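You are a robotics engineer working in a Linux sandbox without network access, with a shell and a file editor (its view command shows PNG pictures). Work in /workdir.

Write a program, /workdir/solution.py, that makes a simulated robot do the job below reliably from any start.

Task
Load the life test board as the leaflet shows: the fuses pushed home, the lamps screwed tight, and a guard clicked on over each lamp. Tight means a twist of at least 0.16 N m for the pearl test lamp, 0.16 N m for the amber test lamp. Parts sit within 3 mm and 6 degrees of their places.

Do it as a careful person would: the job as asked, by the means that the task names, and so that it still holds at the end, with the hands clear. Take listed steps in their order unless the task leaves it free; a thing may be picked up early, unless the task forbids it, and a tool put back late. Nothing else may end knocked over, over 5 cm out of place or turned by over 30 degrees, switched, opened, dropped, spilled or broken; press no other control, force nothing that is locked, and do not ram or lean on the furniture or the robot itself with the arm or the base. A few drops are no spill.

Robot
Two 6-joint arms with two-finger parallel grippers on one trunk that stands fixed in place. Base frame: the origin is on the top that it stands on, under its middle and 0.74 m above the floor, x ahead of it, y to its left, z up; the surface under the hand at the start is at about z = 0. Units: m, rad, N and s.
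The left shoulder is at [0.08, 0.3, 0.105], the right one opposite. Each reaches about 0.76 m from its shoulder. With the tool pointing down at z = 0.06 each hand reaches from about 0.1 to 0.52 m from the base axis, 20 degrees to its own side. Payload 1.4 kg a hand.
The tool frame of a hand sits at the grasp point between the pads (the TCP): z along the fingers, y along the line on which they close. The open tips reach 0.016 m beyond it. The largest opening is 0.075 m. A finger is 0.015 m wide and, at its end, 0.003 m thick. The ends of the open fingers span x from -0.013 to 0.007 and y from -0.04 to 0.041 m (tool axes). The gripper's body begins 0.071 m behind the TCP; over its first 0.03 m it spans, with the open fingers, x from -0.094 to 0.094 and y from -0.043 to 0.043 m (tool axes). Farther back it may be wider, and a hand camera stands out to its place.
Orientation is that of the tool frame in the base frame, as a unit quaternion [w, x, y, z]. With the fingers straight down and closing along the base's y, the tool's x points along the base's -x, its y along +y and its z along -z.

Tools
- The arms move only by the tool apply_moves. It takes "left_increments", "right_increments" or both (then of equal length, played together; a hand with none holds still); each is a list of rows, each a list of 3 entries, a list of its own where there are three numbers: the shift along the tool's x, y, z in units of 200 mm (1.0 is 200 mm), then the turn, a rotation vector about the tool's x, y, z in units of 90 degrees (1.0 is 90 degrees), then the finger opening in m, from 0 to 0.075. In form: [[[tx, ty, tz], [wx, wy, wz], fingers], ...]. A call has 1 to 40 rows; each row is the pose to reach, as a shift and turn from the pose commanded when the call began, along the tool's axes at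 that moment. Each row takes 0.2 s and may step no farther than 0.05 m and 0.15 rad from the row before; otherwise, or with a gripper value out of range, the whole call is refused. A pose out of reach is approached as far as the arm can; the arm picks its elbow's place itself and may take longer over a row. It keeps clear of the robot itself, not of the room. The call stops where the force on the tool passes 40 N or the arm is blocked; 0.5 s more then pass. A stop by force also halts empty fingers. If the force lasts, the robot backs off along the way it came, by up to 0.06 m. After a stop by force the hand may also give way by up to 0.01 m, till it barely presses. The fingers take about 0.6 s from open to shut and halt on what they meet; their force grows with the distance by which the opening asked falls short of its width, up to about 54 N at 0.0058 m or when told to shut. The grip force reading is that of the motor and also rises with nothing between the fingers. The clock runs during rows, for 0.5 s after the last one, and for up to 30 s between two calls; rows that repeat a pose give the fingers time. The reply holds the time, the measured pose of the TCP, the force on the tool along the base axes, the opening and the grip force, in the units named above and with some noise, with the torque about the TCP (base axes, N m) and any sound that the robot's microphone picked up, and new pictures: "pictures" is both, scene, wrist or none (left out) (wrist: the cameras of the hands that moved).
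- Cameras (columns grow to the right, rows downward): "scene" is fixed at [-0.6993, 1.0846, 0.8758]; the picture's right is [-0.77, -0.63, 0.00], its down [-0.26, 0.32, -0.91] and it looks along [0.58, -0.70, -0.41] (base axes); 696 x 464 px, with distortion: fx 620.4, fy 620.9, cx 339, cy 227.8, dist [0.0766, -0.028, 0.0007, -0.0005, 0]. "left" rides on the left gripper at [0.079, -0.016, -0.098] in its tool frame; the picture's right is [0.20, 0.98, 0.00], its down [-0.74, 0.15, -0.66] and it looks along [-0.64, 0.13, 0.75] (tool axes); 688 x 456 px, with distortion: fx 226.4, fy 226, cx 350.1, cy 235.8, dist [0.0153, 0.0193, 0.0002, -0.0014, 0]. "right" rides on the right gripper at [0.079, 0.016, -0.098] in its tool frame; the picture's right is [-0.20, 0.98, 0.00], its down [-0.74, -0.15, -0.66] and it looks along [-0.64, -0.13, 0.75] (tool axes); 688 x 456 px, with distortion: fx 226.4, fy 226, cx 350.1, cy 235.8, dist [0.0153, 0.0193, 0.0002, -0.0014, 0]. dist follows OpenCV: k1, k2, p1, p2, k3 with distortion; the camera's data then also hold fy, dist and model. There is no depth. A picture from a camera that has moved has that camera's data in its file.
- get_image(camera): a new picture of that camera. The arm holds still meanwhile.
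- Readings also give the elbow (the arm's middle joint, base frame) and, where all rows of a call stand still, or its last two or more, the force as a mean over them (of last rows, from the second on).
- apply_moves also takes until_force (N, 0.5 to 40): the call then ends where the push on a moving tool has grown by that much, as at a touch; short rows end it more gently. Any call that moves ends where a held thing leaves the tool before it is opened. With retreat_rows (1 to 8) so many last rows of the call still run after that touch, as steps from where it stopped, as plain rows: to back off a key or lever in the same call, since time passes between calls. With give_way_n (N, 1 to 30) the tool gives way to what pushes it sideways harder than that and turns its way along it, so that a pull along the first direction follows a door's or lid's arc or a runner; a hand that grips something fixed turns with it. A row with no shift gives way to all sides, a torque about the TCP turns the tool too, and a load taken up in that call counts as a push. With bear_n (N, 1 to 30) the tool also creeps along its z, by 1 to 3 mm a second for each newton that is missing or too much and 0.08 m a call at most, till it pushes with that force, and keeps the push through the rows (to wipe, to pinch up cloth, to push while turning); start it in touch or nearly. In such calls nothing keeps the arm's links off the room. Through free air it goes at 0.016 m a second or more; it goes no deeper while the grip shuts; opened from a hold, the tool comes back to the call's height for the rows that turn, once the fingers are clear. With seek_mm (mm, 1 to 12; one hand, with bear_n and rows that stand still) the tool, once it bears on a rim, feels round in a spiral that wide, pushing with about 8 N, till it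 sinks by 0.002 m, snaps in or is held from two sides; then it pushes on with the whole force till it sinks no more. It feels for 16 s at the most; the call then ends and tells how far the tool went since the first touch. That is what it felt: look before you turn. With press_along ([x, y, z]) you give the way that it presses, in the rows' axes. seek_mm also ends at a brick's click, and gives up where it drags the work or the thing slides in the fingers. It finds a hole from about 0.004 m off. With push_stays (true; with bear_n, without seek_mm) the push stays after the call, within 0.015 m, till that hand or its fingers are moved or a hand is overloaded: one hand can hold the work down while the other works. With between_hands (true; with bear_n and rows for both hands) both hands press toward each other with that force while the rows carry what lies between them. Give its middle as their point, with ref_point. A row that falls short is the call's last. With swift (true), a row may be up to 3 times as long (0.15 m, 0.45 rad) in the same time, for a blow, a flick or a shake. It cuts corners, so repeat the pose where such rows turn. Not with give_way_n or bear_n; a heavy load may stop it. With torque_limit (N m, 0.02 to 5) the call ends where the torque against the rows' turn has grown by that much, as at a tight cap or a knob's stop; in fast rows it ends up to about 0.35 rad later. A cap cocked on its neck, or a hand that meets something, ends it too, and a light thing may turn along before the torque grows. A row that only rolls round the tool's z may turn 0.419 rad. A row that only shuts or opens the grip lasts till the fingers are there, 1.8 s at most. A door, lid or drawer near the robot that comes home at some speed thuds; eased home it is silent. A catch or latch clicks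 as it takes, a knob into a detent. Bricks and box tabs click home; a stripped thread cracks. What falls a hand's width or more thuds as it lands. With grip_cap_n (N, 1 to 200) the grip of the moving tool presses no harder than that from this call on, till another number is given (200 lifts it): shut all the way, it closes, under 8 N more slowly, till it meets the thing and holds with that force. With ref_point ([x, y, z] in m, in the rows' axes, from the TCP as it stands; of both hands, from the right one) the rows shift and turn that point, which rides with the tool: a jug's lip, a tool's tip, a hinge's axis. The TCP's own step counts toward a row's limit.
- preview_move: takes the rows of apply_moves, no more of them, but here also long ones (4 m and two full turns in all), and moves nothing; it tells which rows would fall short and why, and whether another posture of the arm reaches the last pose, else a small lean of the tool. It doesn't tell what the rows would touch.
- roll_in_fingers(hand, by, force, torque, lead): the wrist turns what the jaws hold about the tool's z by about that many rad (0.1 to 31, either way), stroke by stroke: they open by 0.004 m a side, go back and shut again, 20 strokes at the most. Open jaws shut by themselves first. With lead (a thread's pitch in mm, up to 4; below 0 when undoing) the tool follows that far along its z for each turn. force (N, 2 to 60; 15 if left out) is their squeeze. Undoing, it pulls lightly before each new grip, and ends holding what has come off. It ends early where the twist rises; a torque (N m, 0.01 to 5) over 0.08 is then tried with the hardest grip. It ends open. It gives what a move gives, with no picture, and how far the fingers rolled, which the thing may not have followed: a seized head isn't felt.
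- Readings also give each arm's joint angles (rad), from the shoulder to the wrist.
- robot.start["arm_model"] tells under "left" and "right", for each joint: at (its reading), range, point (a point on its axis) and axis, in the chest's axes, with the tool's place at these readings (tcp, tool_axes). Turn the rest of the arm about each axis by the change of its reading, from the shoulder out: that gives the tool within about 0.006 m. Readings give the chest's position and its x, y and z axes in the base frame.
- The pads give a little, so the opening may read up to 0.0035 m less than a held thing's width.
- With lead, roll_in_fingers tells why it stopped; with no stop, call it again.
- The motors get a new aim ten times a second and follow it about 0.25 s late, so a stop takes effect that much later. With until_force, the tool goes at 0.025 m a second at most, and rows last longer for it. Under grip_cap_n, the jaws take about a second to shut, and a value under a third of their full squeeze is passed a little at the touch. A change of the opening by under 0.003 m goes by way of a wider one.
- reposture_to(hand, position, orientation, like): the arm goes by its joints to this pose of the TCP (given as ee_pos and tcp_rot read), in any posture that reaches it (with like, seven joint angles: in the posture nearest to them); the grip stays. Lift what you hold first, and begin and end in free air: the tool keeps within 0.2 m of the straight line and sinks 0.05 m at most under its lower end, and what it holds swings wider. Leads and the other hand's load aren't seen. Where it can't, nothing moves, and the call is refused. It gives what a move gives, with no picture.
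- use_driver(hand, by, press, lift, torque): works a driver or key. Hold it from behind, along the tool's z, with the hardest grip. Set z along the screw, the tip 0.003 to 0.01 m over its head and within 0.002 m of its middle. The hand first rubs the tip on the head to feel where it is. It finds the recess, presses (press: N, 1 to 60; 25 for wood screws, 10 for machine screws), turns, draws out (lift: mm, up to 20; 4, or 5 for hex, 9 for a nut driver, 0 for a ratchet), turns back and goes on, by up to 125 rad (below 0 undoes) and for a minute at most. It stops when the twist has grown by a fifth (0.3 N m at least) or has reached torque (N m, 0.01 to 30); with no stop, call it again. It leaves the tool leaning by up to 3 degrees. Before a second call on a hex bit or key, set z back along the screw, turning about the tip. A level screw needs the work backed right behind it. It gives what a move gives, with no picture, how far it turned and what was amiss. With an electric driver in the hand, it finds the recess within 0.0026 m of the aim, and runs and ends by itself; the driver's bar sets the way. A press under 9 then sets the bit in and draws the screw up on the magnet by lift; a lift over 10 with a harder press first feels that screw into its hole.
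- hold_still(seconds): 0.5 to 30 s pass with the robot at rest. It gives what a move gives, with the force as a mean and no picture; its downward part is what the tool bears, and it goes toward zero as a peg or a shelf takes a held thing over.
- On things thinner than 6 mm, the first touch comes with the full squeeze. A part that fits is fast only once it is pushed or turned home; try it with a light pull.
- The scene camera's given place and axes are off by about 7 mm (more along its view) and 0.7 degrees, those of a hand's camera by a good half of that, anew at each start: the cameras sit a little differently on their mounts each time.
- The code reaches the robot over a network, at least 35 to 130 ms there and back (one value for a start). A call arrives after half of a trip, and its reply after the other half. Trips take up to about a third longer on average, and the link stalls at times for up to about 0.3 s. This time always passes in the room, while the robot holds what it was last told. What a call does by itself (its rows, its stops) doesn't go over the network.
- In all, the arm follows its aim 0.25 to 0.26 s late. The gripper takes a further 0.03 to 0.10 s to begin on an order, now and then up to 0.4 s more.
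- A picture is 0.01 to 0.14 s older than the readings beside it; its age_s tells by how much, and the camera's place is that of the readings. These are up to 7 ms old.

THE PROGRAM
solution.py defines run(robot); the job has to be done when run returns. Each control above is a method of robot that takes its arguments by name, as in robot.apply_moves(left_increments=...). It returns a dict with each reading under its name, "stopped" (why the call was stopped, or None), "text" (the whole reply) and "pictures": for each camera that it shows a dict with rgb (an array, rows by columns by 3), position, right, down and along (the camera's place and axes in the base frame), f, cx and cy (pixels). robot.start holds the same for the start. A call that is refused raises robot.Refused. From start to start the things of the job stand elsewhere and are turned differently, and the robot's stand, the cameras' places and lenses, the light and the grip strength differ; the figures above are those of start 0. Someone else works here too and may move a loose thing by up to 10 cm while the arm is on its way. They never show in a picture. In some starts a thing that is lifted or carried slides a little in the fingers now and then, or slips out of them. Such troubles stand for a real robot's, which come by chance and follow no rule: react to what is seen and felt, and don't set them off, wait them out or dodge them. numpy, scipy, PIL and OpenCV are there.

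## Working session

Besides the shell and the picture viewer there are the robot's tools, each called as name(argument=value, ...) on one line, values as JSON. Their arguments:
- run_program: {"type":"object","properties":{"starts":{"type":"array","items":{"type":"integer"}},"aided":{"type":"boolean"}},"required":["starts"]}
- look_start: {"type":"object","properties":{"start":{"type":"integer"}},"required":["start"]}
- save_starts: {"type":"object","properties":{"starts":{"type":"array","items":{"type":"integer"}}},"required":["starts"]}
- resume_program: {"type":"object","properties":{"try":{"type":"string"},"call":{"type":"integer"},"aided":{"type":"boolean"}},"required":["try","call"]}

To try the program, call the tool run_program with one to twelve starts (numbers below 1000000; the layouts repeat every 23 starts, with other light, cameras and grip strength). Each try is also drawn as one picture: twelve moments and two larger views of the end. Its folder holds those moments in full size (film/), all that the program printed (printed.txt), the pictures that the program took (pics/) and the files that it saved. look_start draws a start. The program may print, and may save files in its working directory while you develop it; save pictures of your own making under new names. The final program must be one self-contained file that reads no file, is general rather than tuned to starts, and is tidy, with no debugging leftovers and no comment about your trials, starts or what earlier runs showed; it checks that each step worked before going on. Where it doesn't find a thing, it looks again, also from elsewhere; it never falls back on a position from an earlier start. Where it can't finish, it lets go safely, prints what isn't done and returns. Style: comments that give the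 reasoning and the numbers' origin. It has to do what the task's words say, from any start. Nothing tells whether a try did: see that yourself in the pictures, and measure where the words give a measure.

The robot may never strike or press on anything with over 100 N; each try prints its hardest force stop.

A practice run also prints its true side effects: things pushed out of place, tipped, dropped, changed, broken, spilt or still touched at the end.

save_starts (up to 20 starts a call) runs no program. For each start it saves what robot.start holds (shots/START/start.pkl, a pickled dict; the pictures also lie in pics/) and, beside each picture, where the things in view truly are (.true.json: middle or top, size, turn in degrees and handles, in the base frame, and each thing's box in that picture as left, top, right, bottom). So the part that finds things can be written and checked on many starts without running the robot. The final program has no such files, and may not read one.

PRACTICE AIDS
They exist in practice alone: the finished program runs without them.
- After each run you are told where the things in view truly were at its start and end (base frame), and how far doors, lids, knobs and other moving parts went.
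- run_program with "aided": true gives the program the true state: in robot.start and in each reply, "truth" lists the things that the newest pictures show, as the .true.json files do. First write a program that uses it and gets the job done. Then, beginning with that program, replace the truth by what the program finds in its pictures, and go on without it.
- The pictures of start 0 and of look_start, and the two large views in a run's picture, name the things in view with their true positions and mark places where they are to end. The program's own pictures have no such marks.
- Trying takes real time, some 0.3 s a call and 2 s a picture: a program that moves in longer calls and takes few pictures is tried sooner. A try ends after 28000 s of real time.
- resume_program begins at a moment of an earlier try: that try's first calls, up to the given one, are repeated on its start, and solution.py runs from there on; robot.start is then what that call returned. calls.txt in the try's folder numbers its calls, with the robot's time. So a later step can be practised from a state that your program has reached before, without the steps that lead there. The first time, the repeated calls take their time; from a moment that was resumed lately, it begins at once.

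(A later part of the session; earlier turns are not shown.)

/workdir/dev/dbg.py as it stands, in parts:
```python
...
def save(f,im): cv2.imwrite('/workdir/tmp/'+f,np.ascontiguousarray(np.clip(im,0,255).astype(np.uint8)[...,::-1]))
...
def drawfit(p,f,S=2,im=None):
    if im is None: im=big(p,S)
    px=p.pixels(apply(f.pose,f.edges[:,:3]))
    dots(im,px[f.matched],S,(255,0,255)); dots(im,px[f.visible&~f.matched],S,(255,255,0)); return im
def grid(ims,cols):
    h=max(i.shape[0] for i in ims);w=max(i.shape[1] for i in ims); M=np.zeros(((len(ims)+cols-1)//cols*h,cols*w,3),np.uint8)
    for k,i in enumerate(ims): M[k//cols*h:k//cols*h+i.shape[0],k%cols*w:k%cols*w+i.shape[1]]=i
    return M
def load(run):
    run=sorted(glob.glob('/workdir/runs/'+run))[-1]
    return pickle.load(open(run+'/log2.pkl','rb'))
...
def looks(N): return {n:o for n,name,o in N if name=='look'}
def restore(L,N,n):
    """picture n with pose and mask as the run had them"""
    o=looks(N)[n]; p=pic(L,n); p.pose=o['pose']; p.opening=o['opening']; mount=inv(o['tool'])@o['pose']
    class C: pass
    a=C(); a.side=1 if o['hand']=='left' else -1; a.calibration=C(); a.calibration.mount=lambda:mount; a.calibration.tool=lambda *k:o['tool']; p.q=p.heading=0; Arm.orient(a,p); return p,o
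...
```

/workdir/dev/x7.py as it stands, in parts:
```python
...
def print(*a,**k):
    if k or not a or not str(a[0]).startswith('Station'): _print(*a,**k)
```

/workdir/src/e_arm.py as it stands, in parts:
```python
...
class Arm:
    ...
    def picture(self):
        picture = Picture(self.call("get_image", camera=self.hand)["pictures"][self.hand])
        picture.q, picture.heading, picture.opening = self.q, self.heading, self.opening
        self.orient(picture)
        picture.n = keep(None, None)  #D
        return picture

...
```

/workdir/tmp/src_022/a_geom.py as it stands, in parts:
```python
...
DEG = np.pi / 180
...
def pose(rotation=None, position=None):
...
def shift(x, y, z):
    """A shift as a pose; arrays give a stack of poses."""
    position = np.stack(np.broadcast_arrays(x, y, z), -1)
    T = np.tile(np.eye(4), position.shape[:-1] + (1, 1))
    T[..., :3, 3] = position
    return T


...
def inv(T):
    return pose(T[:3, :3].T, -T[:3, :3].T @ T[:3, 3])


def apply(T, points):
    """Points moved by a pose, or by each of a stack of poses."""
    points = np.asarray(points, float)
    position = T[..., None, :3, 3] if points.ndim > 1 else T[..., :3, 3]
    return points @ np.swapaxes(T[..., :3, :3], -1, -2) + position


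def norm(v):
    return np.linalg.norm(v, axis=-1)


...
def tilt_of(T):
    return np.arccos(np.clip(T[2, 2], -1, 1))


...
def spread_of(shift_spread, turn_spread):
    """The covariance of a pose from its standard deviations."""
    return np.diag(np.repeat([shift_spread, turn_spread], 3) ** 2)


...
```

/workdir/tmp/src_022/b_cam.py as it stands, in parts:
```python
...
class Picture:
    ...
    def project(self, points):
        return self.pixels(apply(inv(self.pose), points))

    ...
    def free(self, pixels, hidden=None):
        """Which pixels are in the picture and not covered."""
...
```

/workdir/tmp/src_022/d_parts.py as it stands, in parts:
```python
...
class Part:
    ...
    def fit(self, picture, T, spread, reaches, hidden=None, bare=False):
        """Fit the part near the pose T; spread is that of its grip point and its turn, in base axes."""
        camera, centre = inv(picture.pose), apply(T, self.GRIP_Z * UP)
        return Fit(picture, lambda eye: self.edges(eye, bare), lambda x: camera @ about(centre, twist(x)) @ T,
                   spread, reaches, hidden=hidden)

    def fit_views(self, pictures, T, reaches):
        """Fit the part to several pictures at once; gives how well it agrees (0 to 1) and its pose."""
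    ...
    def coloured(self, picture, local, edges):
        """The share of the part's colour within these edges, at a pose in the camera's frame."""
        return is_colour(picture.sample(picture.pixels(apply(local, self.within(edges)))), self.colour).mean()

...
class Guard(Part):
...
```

```bash
cd /workdir && cat src/d_parts.py
```

```text
# ---------------------------------------------------------------- the parts
# A part's frame lies at its foot, with z up its axis. Sizes are fitted to close-up pictures.

DOWN = turn("y", np.pi)    # fingers straight down, closing along y, the camera on the robot's side
FALLEN_RISE = 0.025        # the lift that frees a part which lies on its side


class Part:
    """Each kind of part states:

    name, and COLOURS at stations 1 to 5 as the leaflet shows them;
    REST_Z, the height of its foot where it is laid out, and FREE_RISE, the lift that frees it there;
    RANGE, how far it may stand from the middle of its fellows, even after being moved by 0.1 m;
    RACK, the height and half sides of the piece of strip or block in which it stands there;
    SEAT, its foot's x and z on the board, and SEAT_RISE, the lift that frees it there;
    GRIP_Z, the height at which it is held, and NIP, the tool's x and z of that point;
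    YAWS and TILTS of the tool about that point, and BALLS (z, radius) that enclose it in the hand;
    FEWEST_POINTS of its outline that a picture has to show, and their LEAST_SHARE of those in view;
    LYING, the height of that point and the tilt of its axis when it has fallen over;
    BLOB, the radius of the patch of colour round that point.
    """

    YAWS = np.arange(-180, 180, 15) * DEG
    FALLEN_TILTS = np.array([-90, -70, -58, -52, -44, -36, 0, 12, 24, 36, 44, 52, 58, 70, 90]) * DEG
    ROUND = True       # so that it may stand turned any way
    SNAPS = True       # it clicks home under PUSH (N), and is not screwed in
    SQUEEZE = 25       # N: ample for a part's weight and a lamp's twist, and gentle on glass
    WOBBLE = 0.02      # rad that it may lean towards a pad
    LEAST_SHARE = 0.55

    def __init__(self, colour, T):
        self.colour, self.pose = colour, T
        self.rise = self.FREE_RISE
        self.station = None      # the station that it stands on
        self.done = False
        self.waiting = False     # set down on the way to its station
        self.quality = 0.0       # of the sighting that gave its pose
        self.evidence = 0.0      # of all sightings

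    def __str__(self):
        return f"{self.colour} {self.name}"

    @property
    def grip_point(self):
        return apply(self.pose, self.GRIP_Z * UP)

    @property
    def fallen(self):
        return self.pose is not None and tilt_of(self.pose) > DEG

    @property
    def tilts(self):
        return self.FALLEN_TILTS if self.fallen else self.TILTS

    @property
    def nip(self):
        """A fallen part lies so low that only the very tips get at it."""
        return self.FALLEN_NIP if self.fallen else self.NIP

    @classmethod
    def lying(cls, grip_point, heading):
        return shift(*grip_point) @ turn("z", heading) @ turn("y", cls.LYING[1]) @ shift(0, 0, -cls.GRIP_Z)

    def grasp(self, yaw, tilt):
        """The tool's pose in the part's frame."""
        return shift(0, 0, self.GRIP_Z) @ turn("z", yaw) @ turn("y", -tilt) @ DOWN @ shift(-self.nip[0], 0, -self.nip[1])

    def fit(self, picture, T, spread, reaches, hidden=None, bare=False):
        """Fit the part near the pose T; spread is that of its grip point and its turn, in base axes."""
        camera, centre = inv(picture.pose), apply(T, self.GRIP_Z * UP)
        return Fit(picture, lambda eye: self.edges(eye, bare), lambda x: camera @ about(centre, twist(x)) @ T,
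                   spread, reaches, hidden=hidden)

    def fit_views(self, pictures, T, reaches):
        """Fit the part to several pictures at once; gives how well it agrees (0 to 1) and its pose."""
        wide = spread_of(0.01, 0.3)
        for reach in reaches:
            fits = [self.fit(picture, T, wide, [reach], bare=True) for picture in pictures]
            x = np.linalg.solve(np.linalg.inv(wide) + sum(fit.information for fit in fits),
                                sum(np.linalg.solve(fit.covariance, fit.x) for fit in fits))
            T = about(apply(T, self.GRIP_Z * UP), twist(x)) @ T
        if min(T[2, 3], apply(T, self.GRIP_Z * UP)[2] - self.LYING[0]) < -0.006:
            return 0.0, T     # it would reach into the bench
        fits = [self.fit(picture, T, spread_of(0.001, 0.01), [2], bare=True) for picture in pictures]
        coloured = np.mean([self.coloured(picture, fit.pose, fit.edges) for picture, fit in zip(pictures, fits)])
        return np.mean([fit.matched.mean() for fit in fits]) * min(1, coloured / 0.6), T

    def search(self, pictures, point):
        """The same for a part that lies any way round with its grip point near that point."""
        around = point + 0.02 * np.vstack([np.eye(3), -np.eye(3)])
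        views = sorted((picture for picture in pictures if apply(inv(picture.pose), point)[2] > 0.05
                        and picture.free(picture.project(around)).all()), key=lambda p: norm(p.pose[:3, 3] - point))[:3]
        if len(views) < 2:
            return 0.0, None
        turns = product(range(0, 360, 15 if self.ROUND else 30), (0.15, 0.7, self.LYING[1]), (0,) if self.ROUND else (0, 90))
        starts = [shift(*point) @ turn("z", heading * DEG) @ turn("y", tilt) @ turn("z", roll * DEG)
                  @ shift(0, 0, -self.GRIP_Z) for heading, tilt, roll in turns]
        rough = sorted((self.fit_views(views[:2], T, (9, 5)) for T in starts), key=lambda fit: -fit[0])
        return max((self.fit_views(views, T, (6, 4, 3, 2)) for _, T in rough[:6]), key=lambda fit: fit[0])

    def upright(self, T):
        """The pose of a standing part that has its grip point where T has it."""
        return shift(*apply(T, self.GRIP_Z * UP) - self.GRIP_Z * UP) @ turn("z", 0 if self.ROUND else yaw_of(T))

    def cover(self, picture, mask, T):
        """Mark in a mask what the part hides at the pose T."""
        local = inv(picture.pose) @ T
        picture.cover(mask, apply(local, self.edges(inv(local)[:3, 3], True)[:, :3]), 2)

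    def coloured(self, picture, local, edges):
        """The share of the part's colour within these edges, at a pose in the camera's frame."""
        return is_colour(picture.sample(picture.pixels(apply(local, self.within(edges)))), self.colour).mean()

    def is_shown(self, picture, fit):
        """Whether a fit is this part: most of its outline is there, and its colour within."""
        return (fit.count >= self.FEWEST_POINTS and fit.share >= Part.LEAST_SHARE
                and self.coloured(picture, fit.pose, fit.edges[fit.visible]) > 0.4)

    def is_gone(self, picture):
        """Whether a picture shows the part's place well, and next to none of its colour there."""
        local = inv(picture.pose) @ self.pose
        points = apply(local, self.within(self.edges(inv(local)[:3, 3], False)))
        within = picture.pixels(points)
        if norm(local[:3, 3]) > 0.35 or points[:, 2].min() < 0.02 or picture.free(within).mean() < 0.5:
            return False
        return is_colour(picture.sample(within[picture.free(within)]), self.colour).mean() < 0.1

    def within(self, edges):
        """Points well inside the outline."""
        return (edges[:, :3] + self.GRIP_Z * UP) / 2


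class Fuse(Part):
    name, COLOURS = "fuse", ("red", "blue", "red", "red", "blue")
    REST_Z, FREE_RISE, RANGE, RACK = 0.005, 0.020, 0.22, (0.009, 0.015, 0.024)
    SEAT, SEAT_RISE = (BASE_X, BASE_TOP - 0.012), 0.015      # its pins are 12 mm long
    GRIP_Z, NIP, FALLEN_NIP = 0.027, (-0.002, 0.007), (0.0, 0.015)
    YAWS, TILTS = np.array([0, 90, -90, 180]) * DEG, np.array([0, 10, 20, 30, 40, -10, -20]) * DEG
    BALLS = ((0.009, 0.011), (0.024, 0.017))
    FEWEST_POINTS, ROUND, WOBBLE = 14, False, 0.006
    PUSH, SQUEEZE = 18, 40       # the pads' friction has to bear the push
    LYING, BLOB = (0.007, 90 * DEG), 0.012

    def width(self, grasp):
        return 0.030 if abs(grasp[1, 1]) > 0.7 else 0.014

    def opening(self, grasp):
        """Lengthwise, the fingers have to go down the 18 mm gaps between the fuses."""
        if self.fallen:
            return self.width(grasp) + 0.008
        return 0.041 if abs(grasp[1, 1]) > 0.7 else 0.032

    def solids(self):
        return [solid(self.pose, 0, 0.036, 0.007, 0.015)]

    def edges(self, eye, bare):
        """The body is a box with rounded edges; a face seen at under 12 degrees only mirrors the mat."""
        colour, rounding = REDDISH if self.colour == "red" else BLUISH, 0.0016
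        centre, half, axes = 0.0246 * UP, np.array([0.0067, 0.0148, 0.0122]) - rounding, np.eye(3)
        edges = []
        for i, count in enumerate((4, 7, 6)):
            for s, t in ((1, 1), (1, -1), (-1, 1), (-1, -1)):
                a, b = s * axes[i - 1], t * axes[i - 2]
                points = centre + (a + b + np.linspace(-0.8, 0.8, count)[:, None] * axes[i]) * half
                edges.append(crease_edge(eye, points, axes[i], a, b, colour, grazing=0.2))
        edges = np.vstack(edges)
        normal = unit(np.cross(edges[:, 3:6], eye - edges[:, :3]))
        edges[:, 6:9] = normal * np.sign((normal * edges[:, 6:9]).sum(1))[:, None]
        edges[:, :3] += rounding * edges[:, 6:9]
        return np.vstack([edges, self.pin_edges(eye)]) if bare else edges

    @staticmethod
    def pin_edges(eye):
        """The flanks of the brass pins, as far as the body does not hide them."""
        edges = np.vstack([cone_edge(eye - [0, y, 0], (0.002, 0.001), (0.002, 0.011), [1, 0, -1], 3) + y * np.eye(12)[1]
                           for y in (PIN_Y, -PIN_Y)])
        sight = eye - edges[:, :3]
        at_body = edges[:, :2] + sight[:, :2] * (0.0124 - edges[:, 2:3]) / np.maximum(sight[:, 2:], 1e-6)
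        return edges[(np.abs(at_body) > [0.009, 0.017]).any(1)]

    def within(self, edges):
        """Near the body's outline, for the top bears white lettering."""
        return (edges[:, :3] - 0.002 * edges[:, 6:9])[edges[:, 2] > 0.011]

    @classmethod
    def guesses(cls, picture, cell=0.003):
        places, rgb, seen = top_view(picture, cls.REST_Z + 0.025, cell)
        for colour in ("red", "blue"):
            score = cv2.GaussianBlur((seen & is_colour(rgb, colour)).astype(np.float32), None, 0.009 / cell)
            for _, i, j in peaks(score, 7, 9, 0.3):
                at = shift(*places[i, j, :2], cls.REST_Z)
                yield colour, [at @ turn("z", yaw * DEG) for yaw in (0, 25, -25, 55, -55, 90)]


class Lamp(Part):
    name, COLOURS = "lamp", ("pearl", "amber", "pearl", "pearl", "amber")
    REST_Z, FREE_RISE, RANGE, RACK = 0.005, 0.026, 0.25, (0.018, 0.05, 0.05)
    SEAT, SEAT_RISE = (HOLDER_X, HOLDER_TOP - 0.0173), 0.021    # where it meets the thread
    GRIP_Z, NIP, FALLEN_NIP = 0.064, (-0.002, 0.002), (-0.001, 0.010)     # the bulb's middle
    THREAD, LEAD = 0.009, 0.0036 / (2 * np.pi)                 # how far it screws in, and per rad
    TILTS = np.arange(0, 41, 8) * DEG
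    BALLS = ((0.011, 0.014), (0.035, 0.016), (0.064, 0.0245))
    FEWEST_POINTS, SNAPS = 18, False
    LYING, BLOB = (0.024, 79 * DEG), 0.022

    def width(self, grasp):
        return 0.049

    def opening(self, grasp):
        return 0.058 if self.fallen else 0.068

    def solids(self):
        return [solid(self.pose, 0.012, 0.05, radius=0.015), solid(self.pose, 0.06, 0.064, radius=0.0245)]

    def edges(self, eye, bare):
        """Glass and metal are lighter or darker than what lies behind them, as the light falls."""
        centre, radius = self.GRIP_Z * UP, 0.0241
        neck = ((0.0129, 0.008), (0.0129, 0.028), (0.0152, 0.038), (0.0202, 0.050))[0 if bare else 2:]
        edges = [cone_edge(eye, low, high, ANY_STEP, 4) for low, high in zip(neck, neck[1:])]
        if bare:
            edges.append(rim_edge(eye, 0.0127, 0.0078, -1, 1, ANY_STEP, 24))
        edges = np.vstack(edges)
        behind_bulb = norm(np.cross(unit(edges[:, :3] - eye), centre - eye)) < radius
        bulb = ball_edge(eye, centre, radius, ANY_STEP, 40)
        return np.vstack([edges[~behind_bulb], bulb[bulb[:, 8] > -0.45]])

    @classmethod
    def guesses(cls, picture, cell=0.004):
        places, rgb, seen = top_view(picture, cls.REST_Z + cls.GRIP_Z, cell)
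        for colour in ("pearl", "amber"):
            mask = (seen & is_colour(rgb, colour)).astype(np.float32)
            score = cv2.GaussianBlur(mask, None, 0.012 / cell) - 0.7 * cv2.GaussianBlur(mask, None, 0.035 / cell)
            for _, i, j in peaks(score, 14, 10, 0.33):
                at = shift(*places[i, j, :2], cls.REST_Z)
                away = unit(places[i, j] - picture.pose[:3, 3]) * [1, 1, 0]
                yield colour, [shift(*s * away) @ at for s in (0, 0.02, -0.02)]


class Guard(Part):
    name, COLOURS = "guard", ("black",) * 5
    REST_Z, FREE_RISE, RANGE, RACK = 0.0, 0.010, 0.40, None
    SEAT, SEAT_RISE = (HOLDER_X, BOARD_TOP), 0.093      # its ring has to pass the bulb's top
    GRIP_Z = 0.108
    NIP = FALLEN_NIP = (0.0015, 0.012)                  # the fingertips hold the knob, clear of its flange
    TILTS = np.array([0, 10, 18, 24, 30, 36, 42]) * DEG
    BALLS = ((0.016, 0.033), (0.045, 0.031), (0.072, 0.030))
    FALLEN_TILTS = Part.FALLEN_TILTS[Part.FALLEN_TILTS >= 0]     # else the fingers' flare meets the flange
    FEWEST_POINTS, LEAST_SHARE = 30, 0.45               # wires and lamp hide some of the ring
    PUSH = 10
    LYING, BLOB = (0.025, 94 * DEG), 0.010

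    def __str__(self):
        return self.name

    def width(self, grasp):
        return 0.018

    def opening(self, grasp):
        return 0.032 if self.fallen else 0.044

    def solids(self):
        return [solid(self.pose, 0.01, 0.07, radius=0.030), solid(self.pose, 0.09, 0.105, radius=0.012)]

    def edges(self, eye, bare):
        """Only the black ring and knob count; the wires mirror the mat.

        Lit from above they are as bright as the mat in the shade, but less green.
        """
        colour = [0.3, -1.0, 0.0]
        rims = ((0.0291, 0, -1, 1, 32), (0.0291, 0.0112, 1, 1, 32), (0.0261, 0, -1, -1, 24), (0.0261, 0.0112, 1, -1, 24),
                (0.0118, 0.0942, -1, 1, 20), (0.0088, 0.1136, 1, 1, 20))
        return np.vstack([rim_edge(eye, radius, z, up, out, colour, count) for radius, z, up, out, count in rims]
                         + [cone_edge(eye, (0.0291, 0), (0.0291, 0.0112), colour, 2),
                            cone_edge(eye, (0.0088, 0.105), (0.0088, 0.1136), colour, 3)])

    def cover(self, picture, mask, T):
        """A cage hides next to nothing."""

    def within(self, edges):
        on_ring = edges[:, 2:3] < 0.05
        return np.where(on_ring, unit(edges[:, :3] * [1, 1, 0]) * 0.0276 + 0.0056 * UP, 0.103 * UP)

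    @classmethod
    def guesses(cls, picture, cell=0.003):
        places, rgb, seen = top_view(picture, 0.006, cell)
        radius = norm(np.moveaxis(np.mgrid[-16:17, -16:17], 0, -1)) * cell
        ring, around = np.abs(radius - 0.028) < 0.004, (radius < 0.018) | (np.abs(radius - 0.043) < 0.005)
        black = (seen & is_colour(rgb, "black")).astype(np.float32)
        score = cv2.filter2D(black, -1, ring / ring.sum() - around / around.sum())
        for _, i, j in peaks(score, 10, 12, 0.2):
            yield "black", [shift(*places[i, j, :2], cls.REST_Z)]


KINDS = (Fuse, Lamp, Guard)    # in the leaflet's order


def find_parts(picture, kind):
    """The parts of a kind that a picture shows standing as they were laid out."""
    found = []
    for colour, guesses in kind.guesses(picture):
        part, fits = kind(colour, None), []
        for guess in guesses:
            fits.append(part.fit(picture, guess, [0.015, 0.015, 0.0015, 0.01, 0.01, 0.4], (9, 6, 4, 3, 2)))
            if fits[-1].share > 0.85:
                break
        fit = max(fits, key=lambda f: f.score)
        if part.is_shown(picture, fit):
            part.pose = part.upright(picture.pose @ fit.pose)
            part.evidence = fit.share ** 2 * fit.count / len(fit.edges)
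            part.quality = part.evidence / norm(fit.pose[:3, 3]) ** 2
            found.append(part)
    return found


def colour_map(pictures, colour, z, cell):
    """How far the pictures, the near ones above all, agree on a colour at each place of a level."""
    total, weights = 0, 10      # as if one more picture, from 0.3 m, showed nothing
    for picture in pictures:
        places, rgb, seen = top_view(picture, z, cell)
        weight = seen / (norm(places - picture.pose[:3, 3]) ** 2 + 0.01)
        total, weights = total + weight * is_colour(rgb, colour), weights + weight
    return total / weights


def new_patches(pictures, earlier, kind, colour, cell=0.005):
    """The points at which a patch of a part's colour has turned up since the earlier pictures."""
    levels = np.arange(kind.LYING[0], kind.GRIP_Z + 0.045, kind.BLOB)
    gain = np.array([cv2.GaussianBlur(colour_map(pictures, colour, z, cell) - colour_map(earlier, colour, z, cell),
                                      None, kind.BLOB / 2 / cell) for z in levels])
    places = top_view(pictures[0], 0, cell)[0]
    return [places[i, j] + levels[gain[:, i, j].argmax()] * UP for _, i, j in peaks(gain.max(0), 16, 9, 0.25)]
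```

```bash
cd /workdir && cat src/b_cam.py dev/dbg.py
```

```text
# ---------------------------------------------------------------- pictures
# Things are measured by laying the edges of a model over a picture. An edge point is a row of
# twelve numbers: its place, its tangent, the direction that leads out across it, and the mix of
# R, G and B that falls in that direction.

BRIGHT = np.array([0.33, 0.34, 0.33])
DARK = -BRIGHT
REDDISH = np.array([1.0, -1.0, 0.0])
BLUISH = np.array([0.0, -1.0, 1.0])
ANY_STEP = np.zeros(3)     # for shiny metal, which may be lighter or darker than its background


class Picture:
    def __init__(self, data):
        self.rgb = np.asarray(data["rgb"], np.float32)
        self.height, self.width = self.rgb.shape[:2]
        self.focal = np.array([data["f"], data.get("fy", data["f"])], float)
        self.centre = np.array([data["cx"], data["cy"]], float)
        self.dist = np.array(data.get("dist", np.zeros(5)), float)
        axes = np.c_[data["right"], data["down"], data["along"]]
        self.read = pose(nearest_rotation(axes), data["position"])   # by the motors
        self.pose = self.read                                        # best estimate
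        self.hidden = np.zeros((self.height, self.width), np.uint8)  # covered by the gripper
        self.hidden_between = self.hidden.copy()                     # the same for a thing between the fingers

    def pixels(self, points):
        """Pixels of points given in the camera's frame."""
        z = np.maximum(points[..., 2], 1e-3)
        x, y = points[..., 0] / z, points[..., 1] / z
        x, y = np.clip(x, -9, 9), np.clip(y, -9, 9)
        r2 = np.minimum(x * x + y * y, 6)    # the lens formula holds only near the picture
        k1, k2, p1, p2, k3 = self.dist
        gain = 1 + r2 * (k1 + r2 * (k2 + r2 * k3))
        u = x * gain + 2 * p1 * x * y + p2 * (r2 + 2 * x * x)
        v = y * gain + p1 * (r2 + 2 * y * y) + 2 * p2 * x * y
        return np.stack([u, v], -1) * self.focal + self.centre

    def project(self, points):
        return self.pixels(apply(inv(self.pose), points))

    def on_level(self, pixels, z):
        """Where the rays through these pixels meet the level z."""
        K = np.array([[self.focal[0], 0, self.centre[0]], [0, self.focal[1], self.centre[1]], [0, 0, 1]])
        pixels = np.asarray(pixels, float).reshape(-1, 1, 2)
        flat = cv2.undistortPointsIter(pixels, K, self.dist, None, None, (3, 30, 1e-6))[:, 0]
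        rays = np.c_[flat, np.ones(len(flat))] @ self.pose[:3, :3].T
        return self.pose[:3, 3] + rays * ((z - self.pose[2, 3]) / np.minimum(rays[:, 2], -1e-3))[:, None]

    def free(self, pixels, hidden=None):
        """Which pixels are in the picture and not covered."""
        hidden = self.hidden if hidden is None else hidden
        u, v = pixels[..., 0], pixels[..., 1]
        inside = (u > 3) & (u < self.width - 4) & (v > 3) & (v < self.height - 4)
        rows = np.clip(v + 0.5, 0, self.height - 1).astype(int)
        columns = np.clip(u + 0.5, 0, self.width - 1).astype(int)
        return inside & (hidden[rows, columns] == 0)

    def sample(self, pixels, image=None):
        image = self.rgb if image is None else image
        grid = np.asarray(pixels, np.float32)
        if grid.ndim == 2:
            return self.sample(grid[None], image)[0]
        return cv2.remap(image, grid[..., 0], grid[..., 1], cv2.INTER_LINEAR,
                         borderMode=cv2.BORDER_REPLICATE)

    def cover(self, mask, points, margin=3):
        """Mark the outline of a convex body (points in the camera's frame) in a mask."""
        points = points[points[:, 2] > 0.01]
        if len(points) > 2:
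            hull = cv2.convexHull(np.round(self.pixels(points)).astype(np.int32))
            cv2.fillConvexPoly(mask, hull, 1)
            if margin:
                cv2.polylines(mask, [hull], True, 1, 2 * margin)


def is_colour(rgb, name):
    """Colour classes by ratios, wide enough for shade, glare and the cameras' colour casts."""
    red, green, blue = np.moveaxis(rgb, -1, 0)
    if name == "red":
        return (red > np.minimum(1.8 * green + 10, green + 80)) & (blue > 0.6 * green)
    if name == "blue":
        return (blue > 1.2 * green + 8) & (blue > 1.4 * red + 8)
    if name == "amber":
        return (red > 1.12 * green + 5) & (green > 1.45 * blue + 5)
    if name == "pearl":
        return (rgb.min(-1) > 0.68 * rgb.max(-1)) & (green > 125)
    if name == "green":
        return (green > 1.3 * red + 15) & (green > blue)
    return (rgb.max(-1) < 110) & (np.abs(green - red) < 30)     # black


def top_view(picture, z, cell):
    """The picture laid on the level z of the bench within reach: places, colours, which are seen."""
    x, y = np.meshgrid(np.arange(0.0, 0.62, cell), np.arange(-0.8, 0.85, cell), indexing="ij")
    places = np.stack([x, y, np.full_like(x, z)], -1)
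    local = apply(inv(picture.pose), places)
    pixels = picture.pixels(local)
    return places, picture.sample(pixels), picture.free(pixels) & (local[..., 2] > 0.02)


def peaks(score, count, radius, least):
    """The highest cells of a map that reach a least value, at least radius cells apart."""
    score, found = score.copy(), []
    for _ in range(count):
        i, j = np.unravel_index(score.argmax(), score.shape)
        if score[i, j] < least:
            break
        found.append((float(score[i, j]), i, j))
        cv2.circle(score, (int(j), int(i)), radius, -1e9, -1)
    return found


def line_edge(a, b, outward, colour, count, trim=0.12):
    a, b = np.asarray(a, float), np.asarray(b, float)
    t = np.linspace(trim, 1 - trim, count)[:, None]
    return np.c_[a + t * (b - a), np.tile(np.r_[unit(b - a), outward, colour], (count, 1))]


def arc_edge(centre, radius, colour, count, middle=0.0, half=np.pi):
    """Points of a level circle within half of the bearing middle."""
    a = middle + half * (2 * (np.arange(count) + 0.5) / count - 1)
    out = np.c_[np.cos(a), np.sin(a), 0 * a]
    return np.c_[np.asarray(centre) + radius * out, np.cross(UP, out), out, np.tile(colour, (count, 1))]


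def crease_edge(eye, points, tangent, a, b, colour, grazing=0.0):
    """A crease between faces with the normals a and b is an outline where just one faces the eye."""
    edges, sight = np.hstack(np.broadcast_arrays(points, tangent, a + b, colour)), unit(eye - points)
    return edges[((sight * a).sum(1) > grazing) != ((sight * b).sum(1) > grazing)]


def rim_edge(eye, radius, z, up, out, colour, count):
    """Outline at the upper or lower (up: 1, -1), outer or inner (out: 1, -1) rim of a tube."""
    arc = arc_edge(z * UP, radius, colour, count)
    return crease_edge(eye, arc[:, :3], arc[:, 3:6], up * UP, out * arc[:, 6:9], colour)


def cone_edge(eye, low, high, colour, count):
    """Outline on both flanks of a cone about the z axis between two (radius, z)."""
    radius, z = np.tile(np.linspace(low, high, 2 * count + 1)[1::2].T, 2)
    slope = (high[0] - low[0]) / (high[1] - low[1])
    cosine = (radius - slope * (z - eye[2])) / (norm(eye[:2]) + 1e-9)
    a = np.arctan2(eye[1], eye[0]) + np.repeat([1, -1], count) * np.arccos(np.clip(cosine, -1, 1))
    out = np.c_[np.cos(a), np.sin(a), 0 * a]
    points, normal = radius[:, None] * out + z[:, None] * UP, unit(out - slope * UP)
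    edges = np.hstack(np.broadcast_arrays(points, unit(np.cross(normal, points - eye)), normal, colour))
    return edges[np.abs(cosine) < 0.95]


def ball_edge(eye, centre, radius, colour, count):
    towards, sine = unit(eye - centre), min(radius / norm(eye - centre), 0.99)
    u, a = unit(np.cross(towards, [0.01, 0.02, 1])), np.arange(count)[:, None] * 2 * np.pi / count
    normal = sine * towards + np.sqrt(1 - sine ** 2) * (u * np.cos(a) + np.cross(towards, u) * np.sin(a))
    return np.hstack(np.broadcast_arrays(centre + radius * normal, unit(np.cross(normal, towards)), normal, colour))


def find_edges(picture, edges, T, reach, hidden):
    """Search across each model edge (T: model to camera) for the step in colour that it makes.

    Gives which points are in view, which of them were found, where, and the edges' normals.
    """
    points = apply(T, edges[:, :3])
    at = picture.pixels(points)
    along = unit(picture.pixels(points + 1e-4 * edges[:, 3:6] @ T[:3, :3].T) - at)
    out = picture.pixels(points + 1e-4 * edges[:, 6:9] @ T[:3, :3].T) - at
    normal = np.c_[along[:, 1], -along[:, 0]]
    normal *= np.sign((normal * out).sum(1))[:, None]
    steps = np.arange(-reach - 2, reach + 2.01, 0.5)
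    line = at[:, None] + steps[None, :, None] * normal[:, None]
    profile = sum(picture.sample(line + k * along[:, None]) for k in (-0.8, 0, 0.8)) / 3
    slope, colour = -2 * gaussian_filter1d(profile, 1.4, axis=1, order=1), edges[:, None, 9:12]
    fall = np.where(colour.any(2), (slope * colour).sum(2), np.abs(slope).mean(2))
    inner = fall[:, 1:-1]
    peak = (inner >= fall[:, :-2]) & (inner > fall[:, 2:]) & (np.abs(steps[1:-1]) <= reach)
    # Steps under 3 grey levels a pixel are grain; of the others, near and strong ones win.
    score = np.sqrt(np.where(peak & (inner > 3), inner, 0)) * np.exp(-0.5 * (steps[1:-1] / reach) ** 2)
    i, j = np.arange(len(edges)), score.argmax(1) + 1
    a, b, c = fall[i, j - 1], fall[i, j], fall[i, j + 1]
    offset = steps[j] + np.clip(0.25 * (a - c) / np.minimum(a - 2 * b + c, -1e-6), -0.5, 0.5)
    visible = (points[:, 2] > 0.02) & picture.free(at, hidden)
    return visible, visible & (score.max(1) > 0), at + offset[:, None] * normal, normal


class Fit:
    """Fits the parameters x of a model's pose, place(x) in the camera's frame, to a picture.

    edges_of(eye) gives the model's edges as seen from that point of its own frame. spread is
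    how far x is expected to lie from zero: standard deviations or a covariance matrix.
    """

    def __init__(self, picture, edges_of, place, spread, reaches=(8, 5, 3, 2), start=None, hidden=None):
        spread = np.asarray(spread, float)
        prior = np.diag(spread ** -2.0) if spread.ndim == 1 else np.linalg.inv(spread)
        x = np.zeros(len(spread)) if start is None else np.array(start, float)
        information = prior
        for reach in reaches:
            edges = edges_of(inv(place(x))[:3, 3])
            _, found, at, normal = find_edges(picture, edges, place(x), reach, hidden)
            points, at, normal = edges[found, :3], at[found], normal[found]
            if len(points) < 4:
                break
            miss, J = jacobian(lambda v: ((picture.pixels(apply(place(v), points)) - at) * normal).sum(1), x)
            step = np.zeros(len(x))
            for width in np.array([1.0, 0.6, 0.4, 0.3, 0.25]) * reach:
                # Blur and glare move an edge by some 0.7 px; strays count less and less.
                weight = 1 / (1 + ((miss + J @ step) / width) ** 2) ** 2 / 0.7 ** 2
                information = J.T @ (J * weight[:, None]) + prior
                step = -np.linalg.solve(information, J.T @ (weight * miss) + prior @ x)
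            x = x + step
        self.x, self.pose, self.covariance = x, place(x), np.linalg.inv(information)
        self.information = information - prior
        self.edges = edges_of(inv(self.pose)[:3, 3])
        self.visible, found, at, normal = find_edges(picture, self.edges, self.pose, 2, hidden)
        miss = ((picture.pixels(apply(self.pose, self.edges[:, :3])) - at) * normal).sum(1)
        self.matched = found & (np.abs(miss) < 0.9)
        self.count = int(self.matched.sum())
        self.share = self.count / max(int(self.visible.sum()), 1)
        self.score = self.count * self.share - 0.5 * x @ prior @ x


import glob,pickle,time,sys,json,os
for _f in sorted(glob.glob('/workdir/src/[a-y]_*.py')): exec(compile(open(_f).read(),_f,'exec'))
np.set_printoptions(precision=4,suppress=True,linewidth=220)
def save(f,im): cv2.imwrite('/workdir/tmp/'+f,np.ascontiguousarray(np.clip(im,0,255).astype(np.uint8)[...,::-1]))
def views(run,h):
    L=pickle.load(open('/workdir/runs/'+run+'/log.pkl','rb')); out=[]; last={}
    for n,(name,kw,r,cmd) in enumerate(L):
        last={**last,**r}
        if h in (r.get('pictures') or {}):
            c=Picture(r['pictures'][h]); c.r=last; c.n=n; c.q=np.array(last[h+'_joint angles'])[[0,1,3,4,5,6]]; c.cmd=cmd[h]; c.opening=last[h+'_grip_width']
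            c.tool=pose(Rotation.from_quat(last[h+'_tcp_rot'],scalar_first=True).as_matrix(),last[h+'_ee_pos']); out.append(c)
    return out
def big(p,S=2): return cv2.resize(p.rgb,None,fx=S,fy=S,interpolation=cv2.INTER_CUBIC).clip(0,255).astype(np.uint8)
def dots(im,px,S=2,col=(255,0,255),r=16):
    for p in px:
        if np.abs(p).max()<3000: cv2.circle(im,tuple(np.round(((p+.5)*S-.5)*16).astype(int).tolist()),r,col,-1,cv2.LINE_AA,4)
    return im
def drawfit(p,f,S=2,im=None):
    if im is None: im=big(p,S)
    px=p.pixels(apply(f.pose,f.edges[:,:3]))
    dots(im,px[f.matched],S,(255,0,255)); dots(im,px[f.visible&~f.matched],S,(255,255,0)); return im
def grid(ims,cols):
    h=max(i.shape[0] for i in ims);w=max(i.shape[1] for i in ims); M=np.zeros(((len(ims)+cols-1)//cols*h,cols*w,3),np.uint8)
    for k,i in enumerate(ims): M[k//cols*h:k//cols*h+i.shape[0],k%cols*w:k%cols*w+i.shape[1]]=i
    return M
def load(run):
    run=sorted(glob.glob('/workdir/runs/'+run))[-1]
    return pickle.load(open(run+'/log2.pkl','rb'))
def pic(L,n,cam=None):
    ps=L[n][2]['pictures']; p=ps[cam] if cam else list(ps.values())[0]
    return Picture({**p,'rgb':cv2.imdecode(p['rgb'],1)})
def note(*a): print(*a)
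def keep(*a): pass
def truth(*a): return ''
def looks(N): return {n:o for n,name,o in N if name=='look'}
def restore(L,N,n):
    """picture n with pose and mask as the run had them"""
    o=looks(N)[n]; p=pic(L,n); p.pose=o['pose']; p.opening=o['opening']; mount=inv(o['tool'])@o['pose']
    class C: pass
    a=C(); a.side=1 if o['hand']=='left' else -1; a.calibration=C(); a.calibration.mount=lambda:mount; a.calibration.tool=lambda *k:o['tool']; p.q=p.heading=0; Arm.orient(a,p); return p,o
KIND={k.name:k for k in KINDS}
def T_of(r,h): return pose(Rotation.from_quat(r[h+'_tcp_rot'],scalar_first=True).as_matrix(),r[h+'_ee_pos'])
def moves(L):
    ch={h:Chain(L[0][2],h) for h in HANDS}; aim={}; q={h:ch[h].solve(T_of(L[0][2],h)) for h in HANDS}; out=[]
    for n,(name,kw,r) in enumerate(L):
        if name=='reposture_to':
            h=kw['hand']; aim[h]=pose(Rotation.from_quat(kw['orientation'],scalar_first=True).as_matrix(),kw['position']); q[h]=ch[h].solve(T_of(r,h))
        elif name=='apply_moves':
            h='left' if 'left_increments' in kw else 'right'; rows=kw[h+'_increments']; a0=ch[h].solve(aim[h])
            aim[h]=aim[h]@pose(rot(np.array(rows[-1][1])*np.pi/2),np.array(rows[-1][0])*.2); q1=ch[h].solve(T_of(r,h))
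            out.append(dict(n=n,h=h,rows=len(rows),a0=a0,a1=ch[h].solve(aim[h]),q0=q[h],q1=q1,F=np.array(r[h+'_ft_force']),stopped=r['stopped'],fingers=rows[-1][2],chain=ch[h])); q[h]=q1
    return out
class Replay:
    """a robot that gives back the replies of a run"""
    class Refused(Exception): pass
    def __init__(s,L): s.L=L; s.n=0; s.start=L[0][2]
    def __getattr__(s,name):
        def f(**kw):
            s.n+=1; assert s.L[s.n][0]==name,(s.n,name,s.L[s.n][0]); r=dict(s.L[s.n][2])
            if r.get('pictures'): r['pictures']={c:{**p,'rgb':cv2.imdecode(p['rgb'],1)} for c,p in r['pictures'].items()}
            return r
        return f
class Halt(Exception): pass
def replay(run,upto,exp=None,quiet=True):
    """the Job as it was when it made call number upto"""
    L,N=load(run); R=Replay(L[:upto]); g=globals(); jobs=[]
    if exp: exec(open('/workdir/dev/'+exp).read(),g)
    init=Job.__init__
    def spy(s,r): jobs.append(s); init(s,r)
    Job.__init__=spy; n=g['note']
    if quiet: g['note']=lambda *a:None
    try: g['run'](R)
    except IndexError:
        if R.n<upto: raise
    finally: Job.__init__=init; g['note']=n
    return jobs[0]
```

```bash
cd /workdir && cat > tmp/t_ex.py <<'E'
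exec(open('/workdir/dev/dbg.py').read())
L,N=load('023_start30')
lk=looks(N)
print([n for n in lk if 200<n<225])
ps=[restore(L,N,n)[0] for n in lk if 200<n<=223]
g=Guard('black',shift(.2685,.3571,0))
point=g.grip_point
around = point + 0.02 * np.vstack([np.eye(3), -np.eye(3)])
views = sorted((picture for picture in ps if apply(inv(picture.pose), point)[2] > 0.05
                        and picture.free(picture.project(around)).all()), key=lambda p: norm(p.pose[:3, 3] - point))[:3]
print([v.pose[:3,3] for v in views])
a,T=g.fit_views(views,g.pose,(6,4,3,2)); print(a,T[:3,3],tilt_of(T)/DEG)
ims=[]
for v in views:
    f=g.fit(v,T,spread_of(.001,.01),[2],bare=True); print(f.count,f.visible.sum(),len(f.edges),g.coloured(v,f.pose,f.edges)); ims.append(drawfit(v,f,1))
save('m.png',grid(ims,2))
E
OMP_NUM_THREADS=1 python3 tmp/t_ex.py
```

```text
[201, 203, 205, 208, 210, 212, 214, 216, 219, 221, 223]
[array([0.1827, 0.3132, 0.2824]), array([0.2015, 0.4203, 0.2875]), array([0.282 , 0.273 , 0.2934])]
0.6744186046511628 [ 0.2684  0.3572 -0.0001] 0.19493897833194201
63 86 86 0.7441860465116279
53 86 86 0.7209302325581395
58 86 86 0.8604651162790697
```

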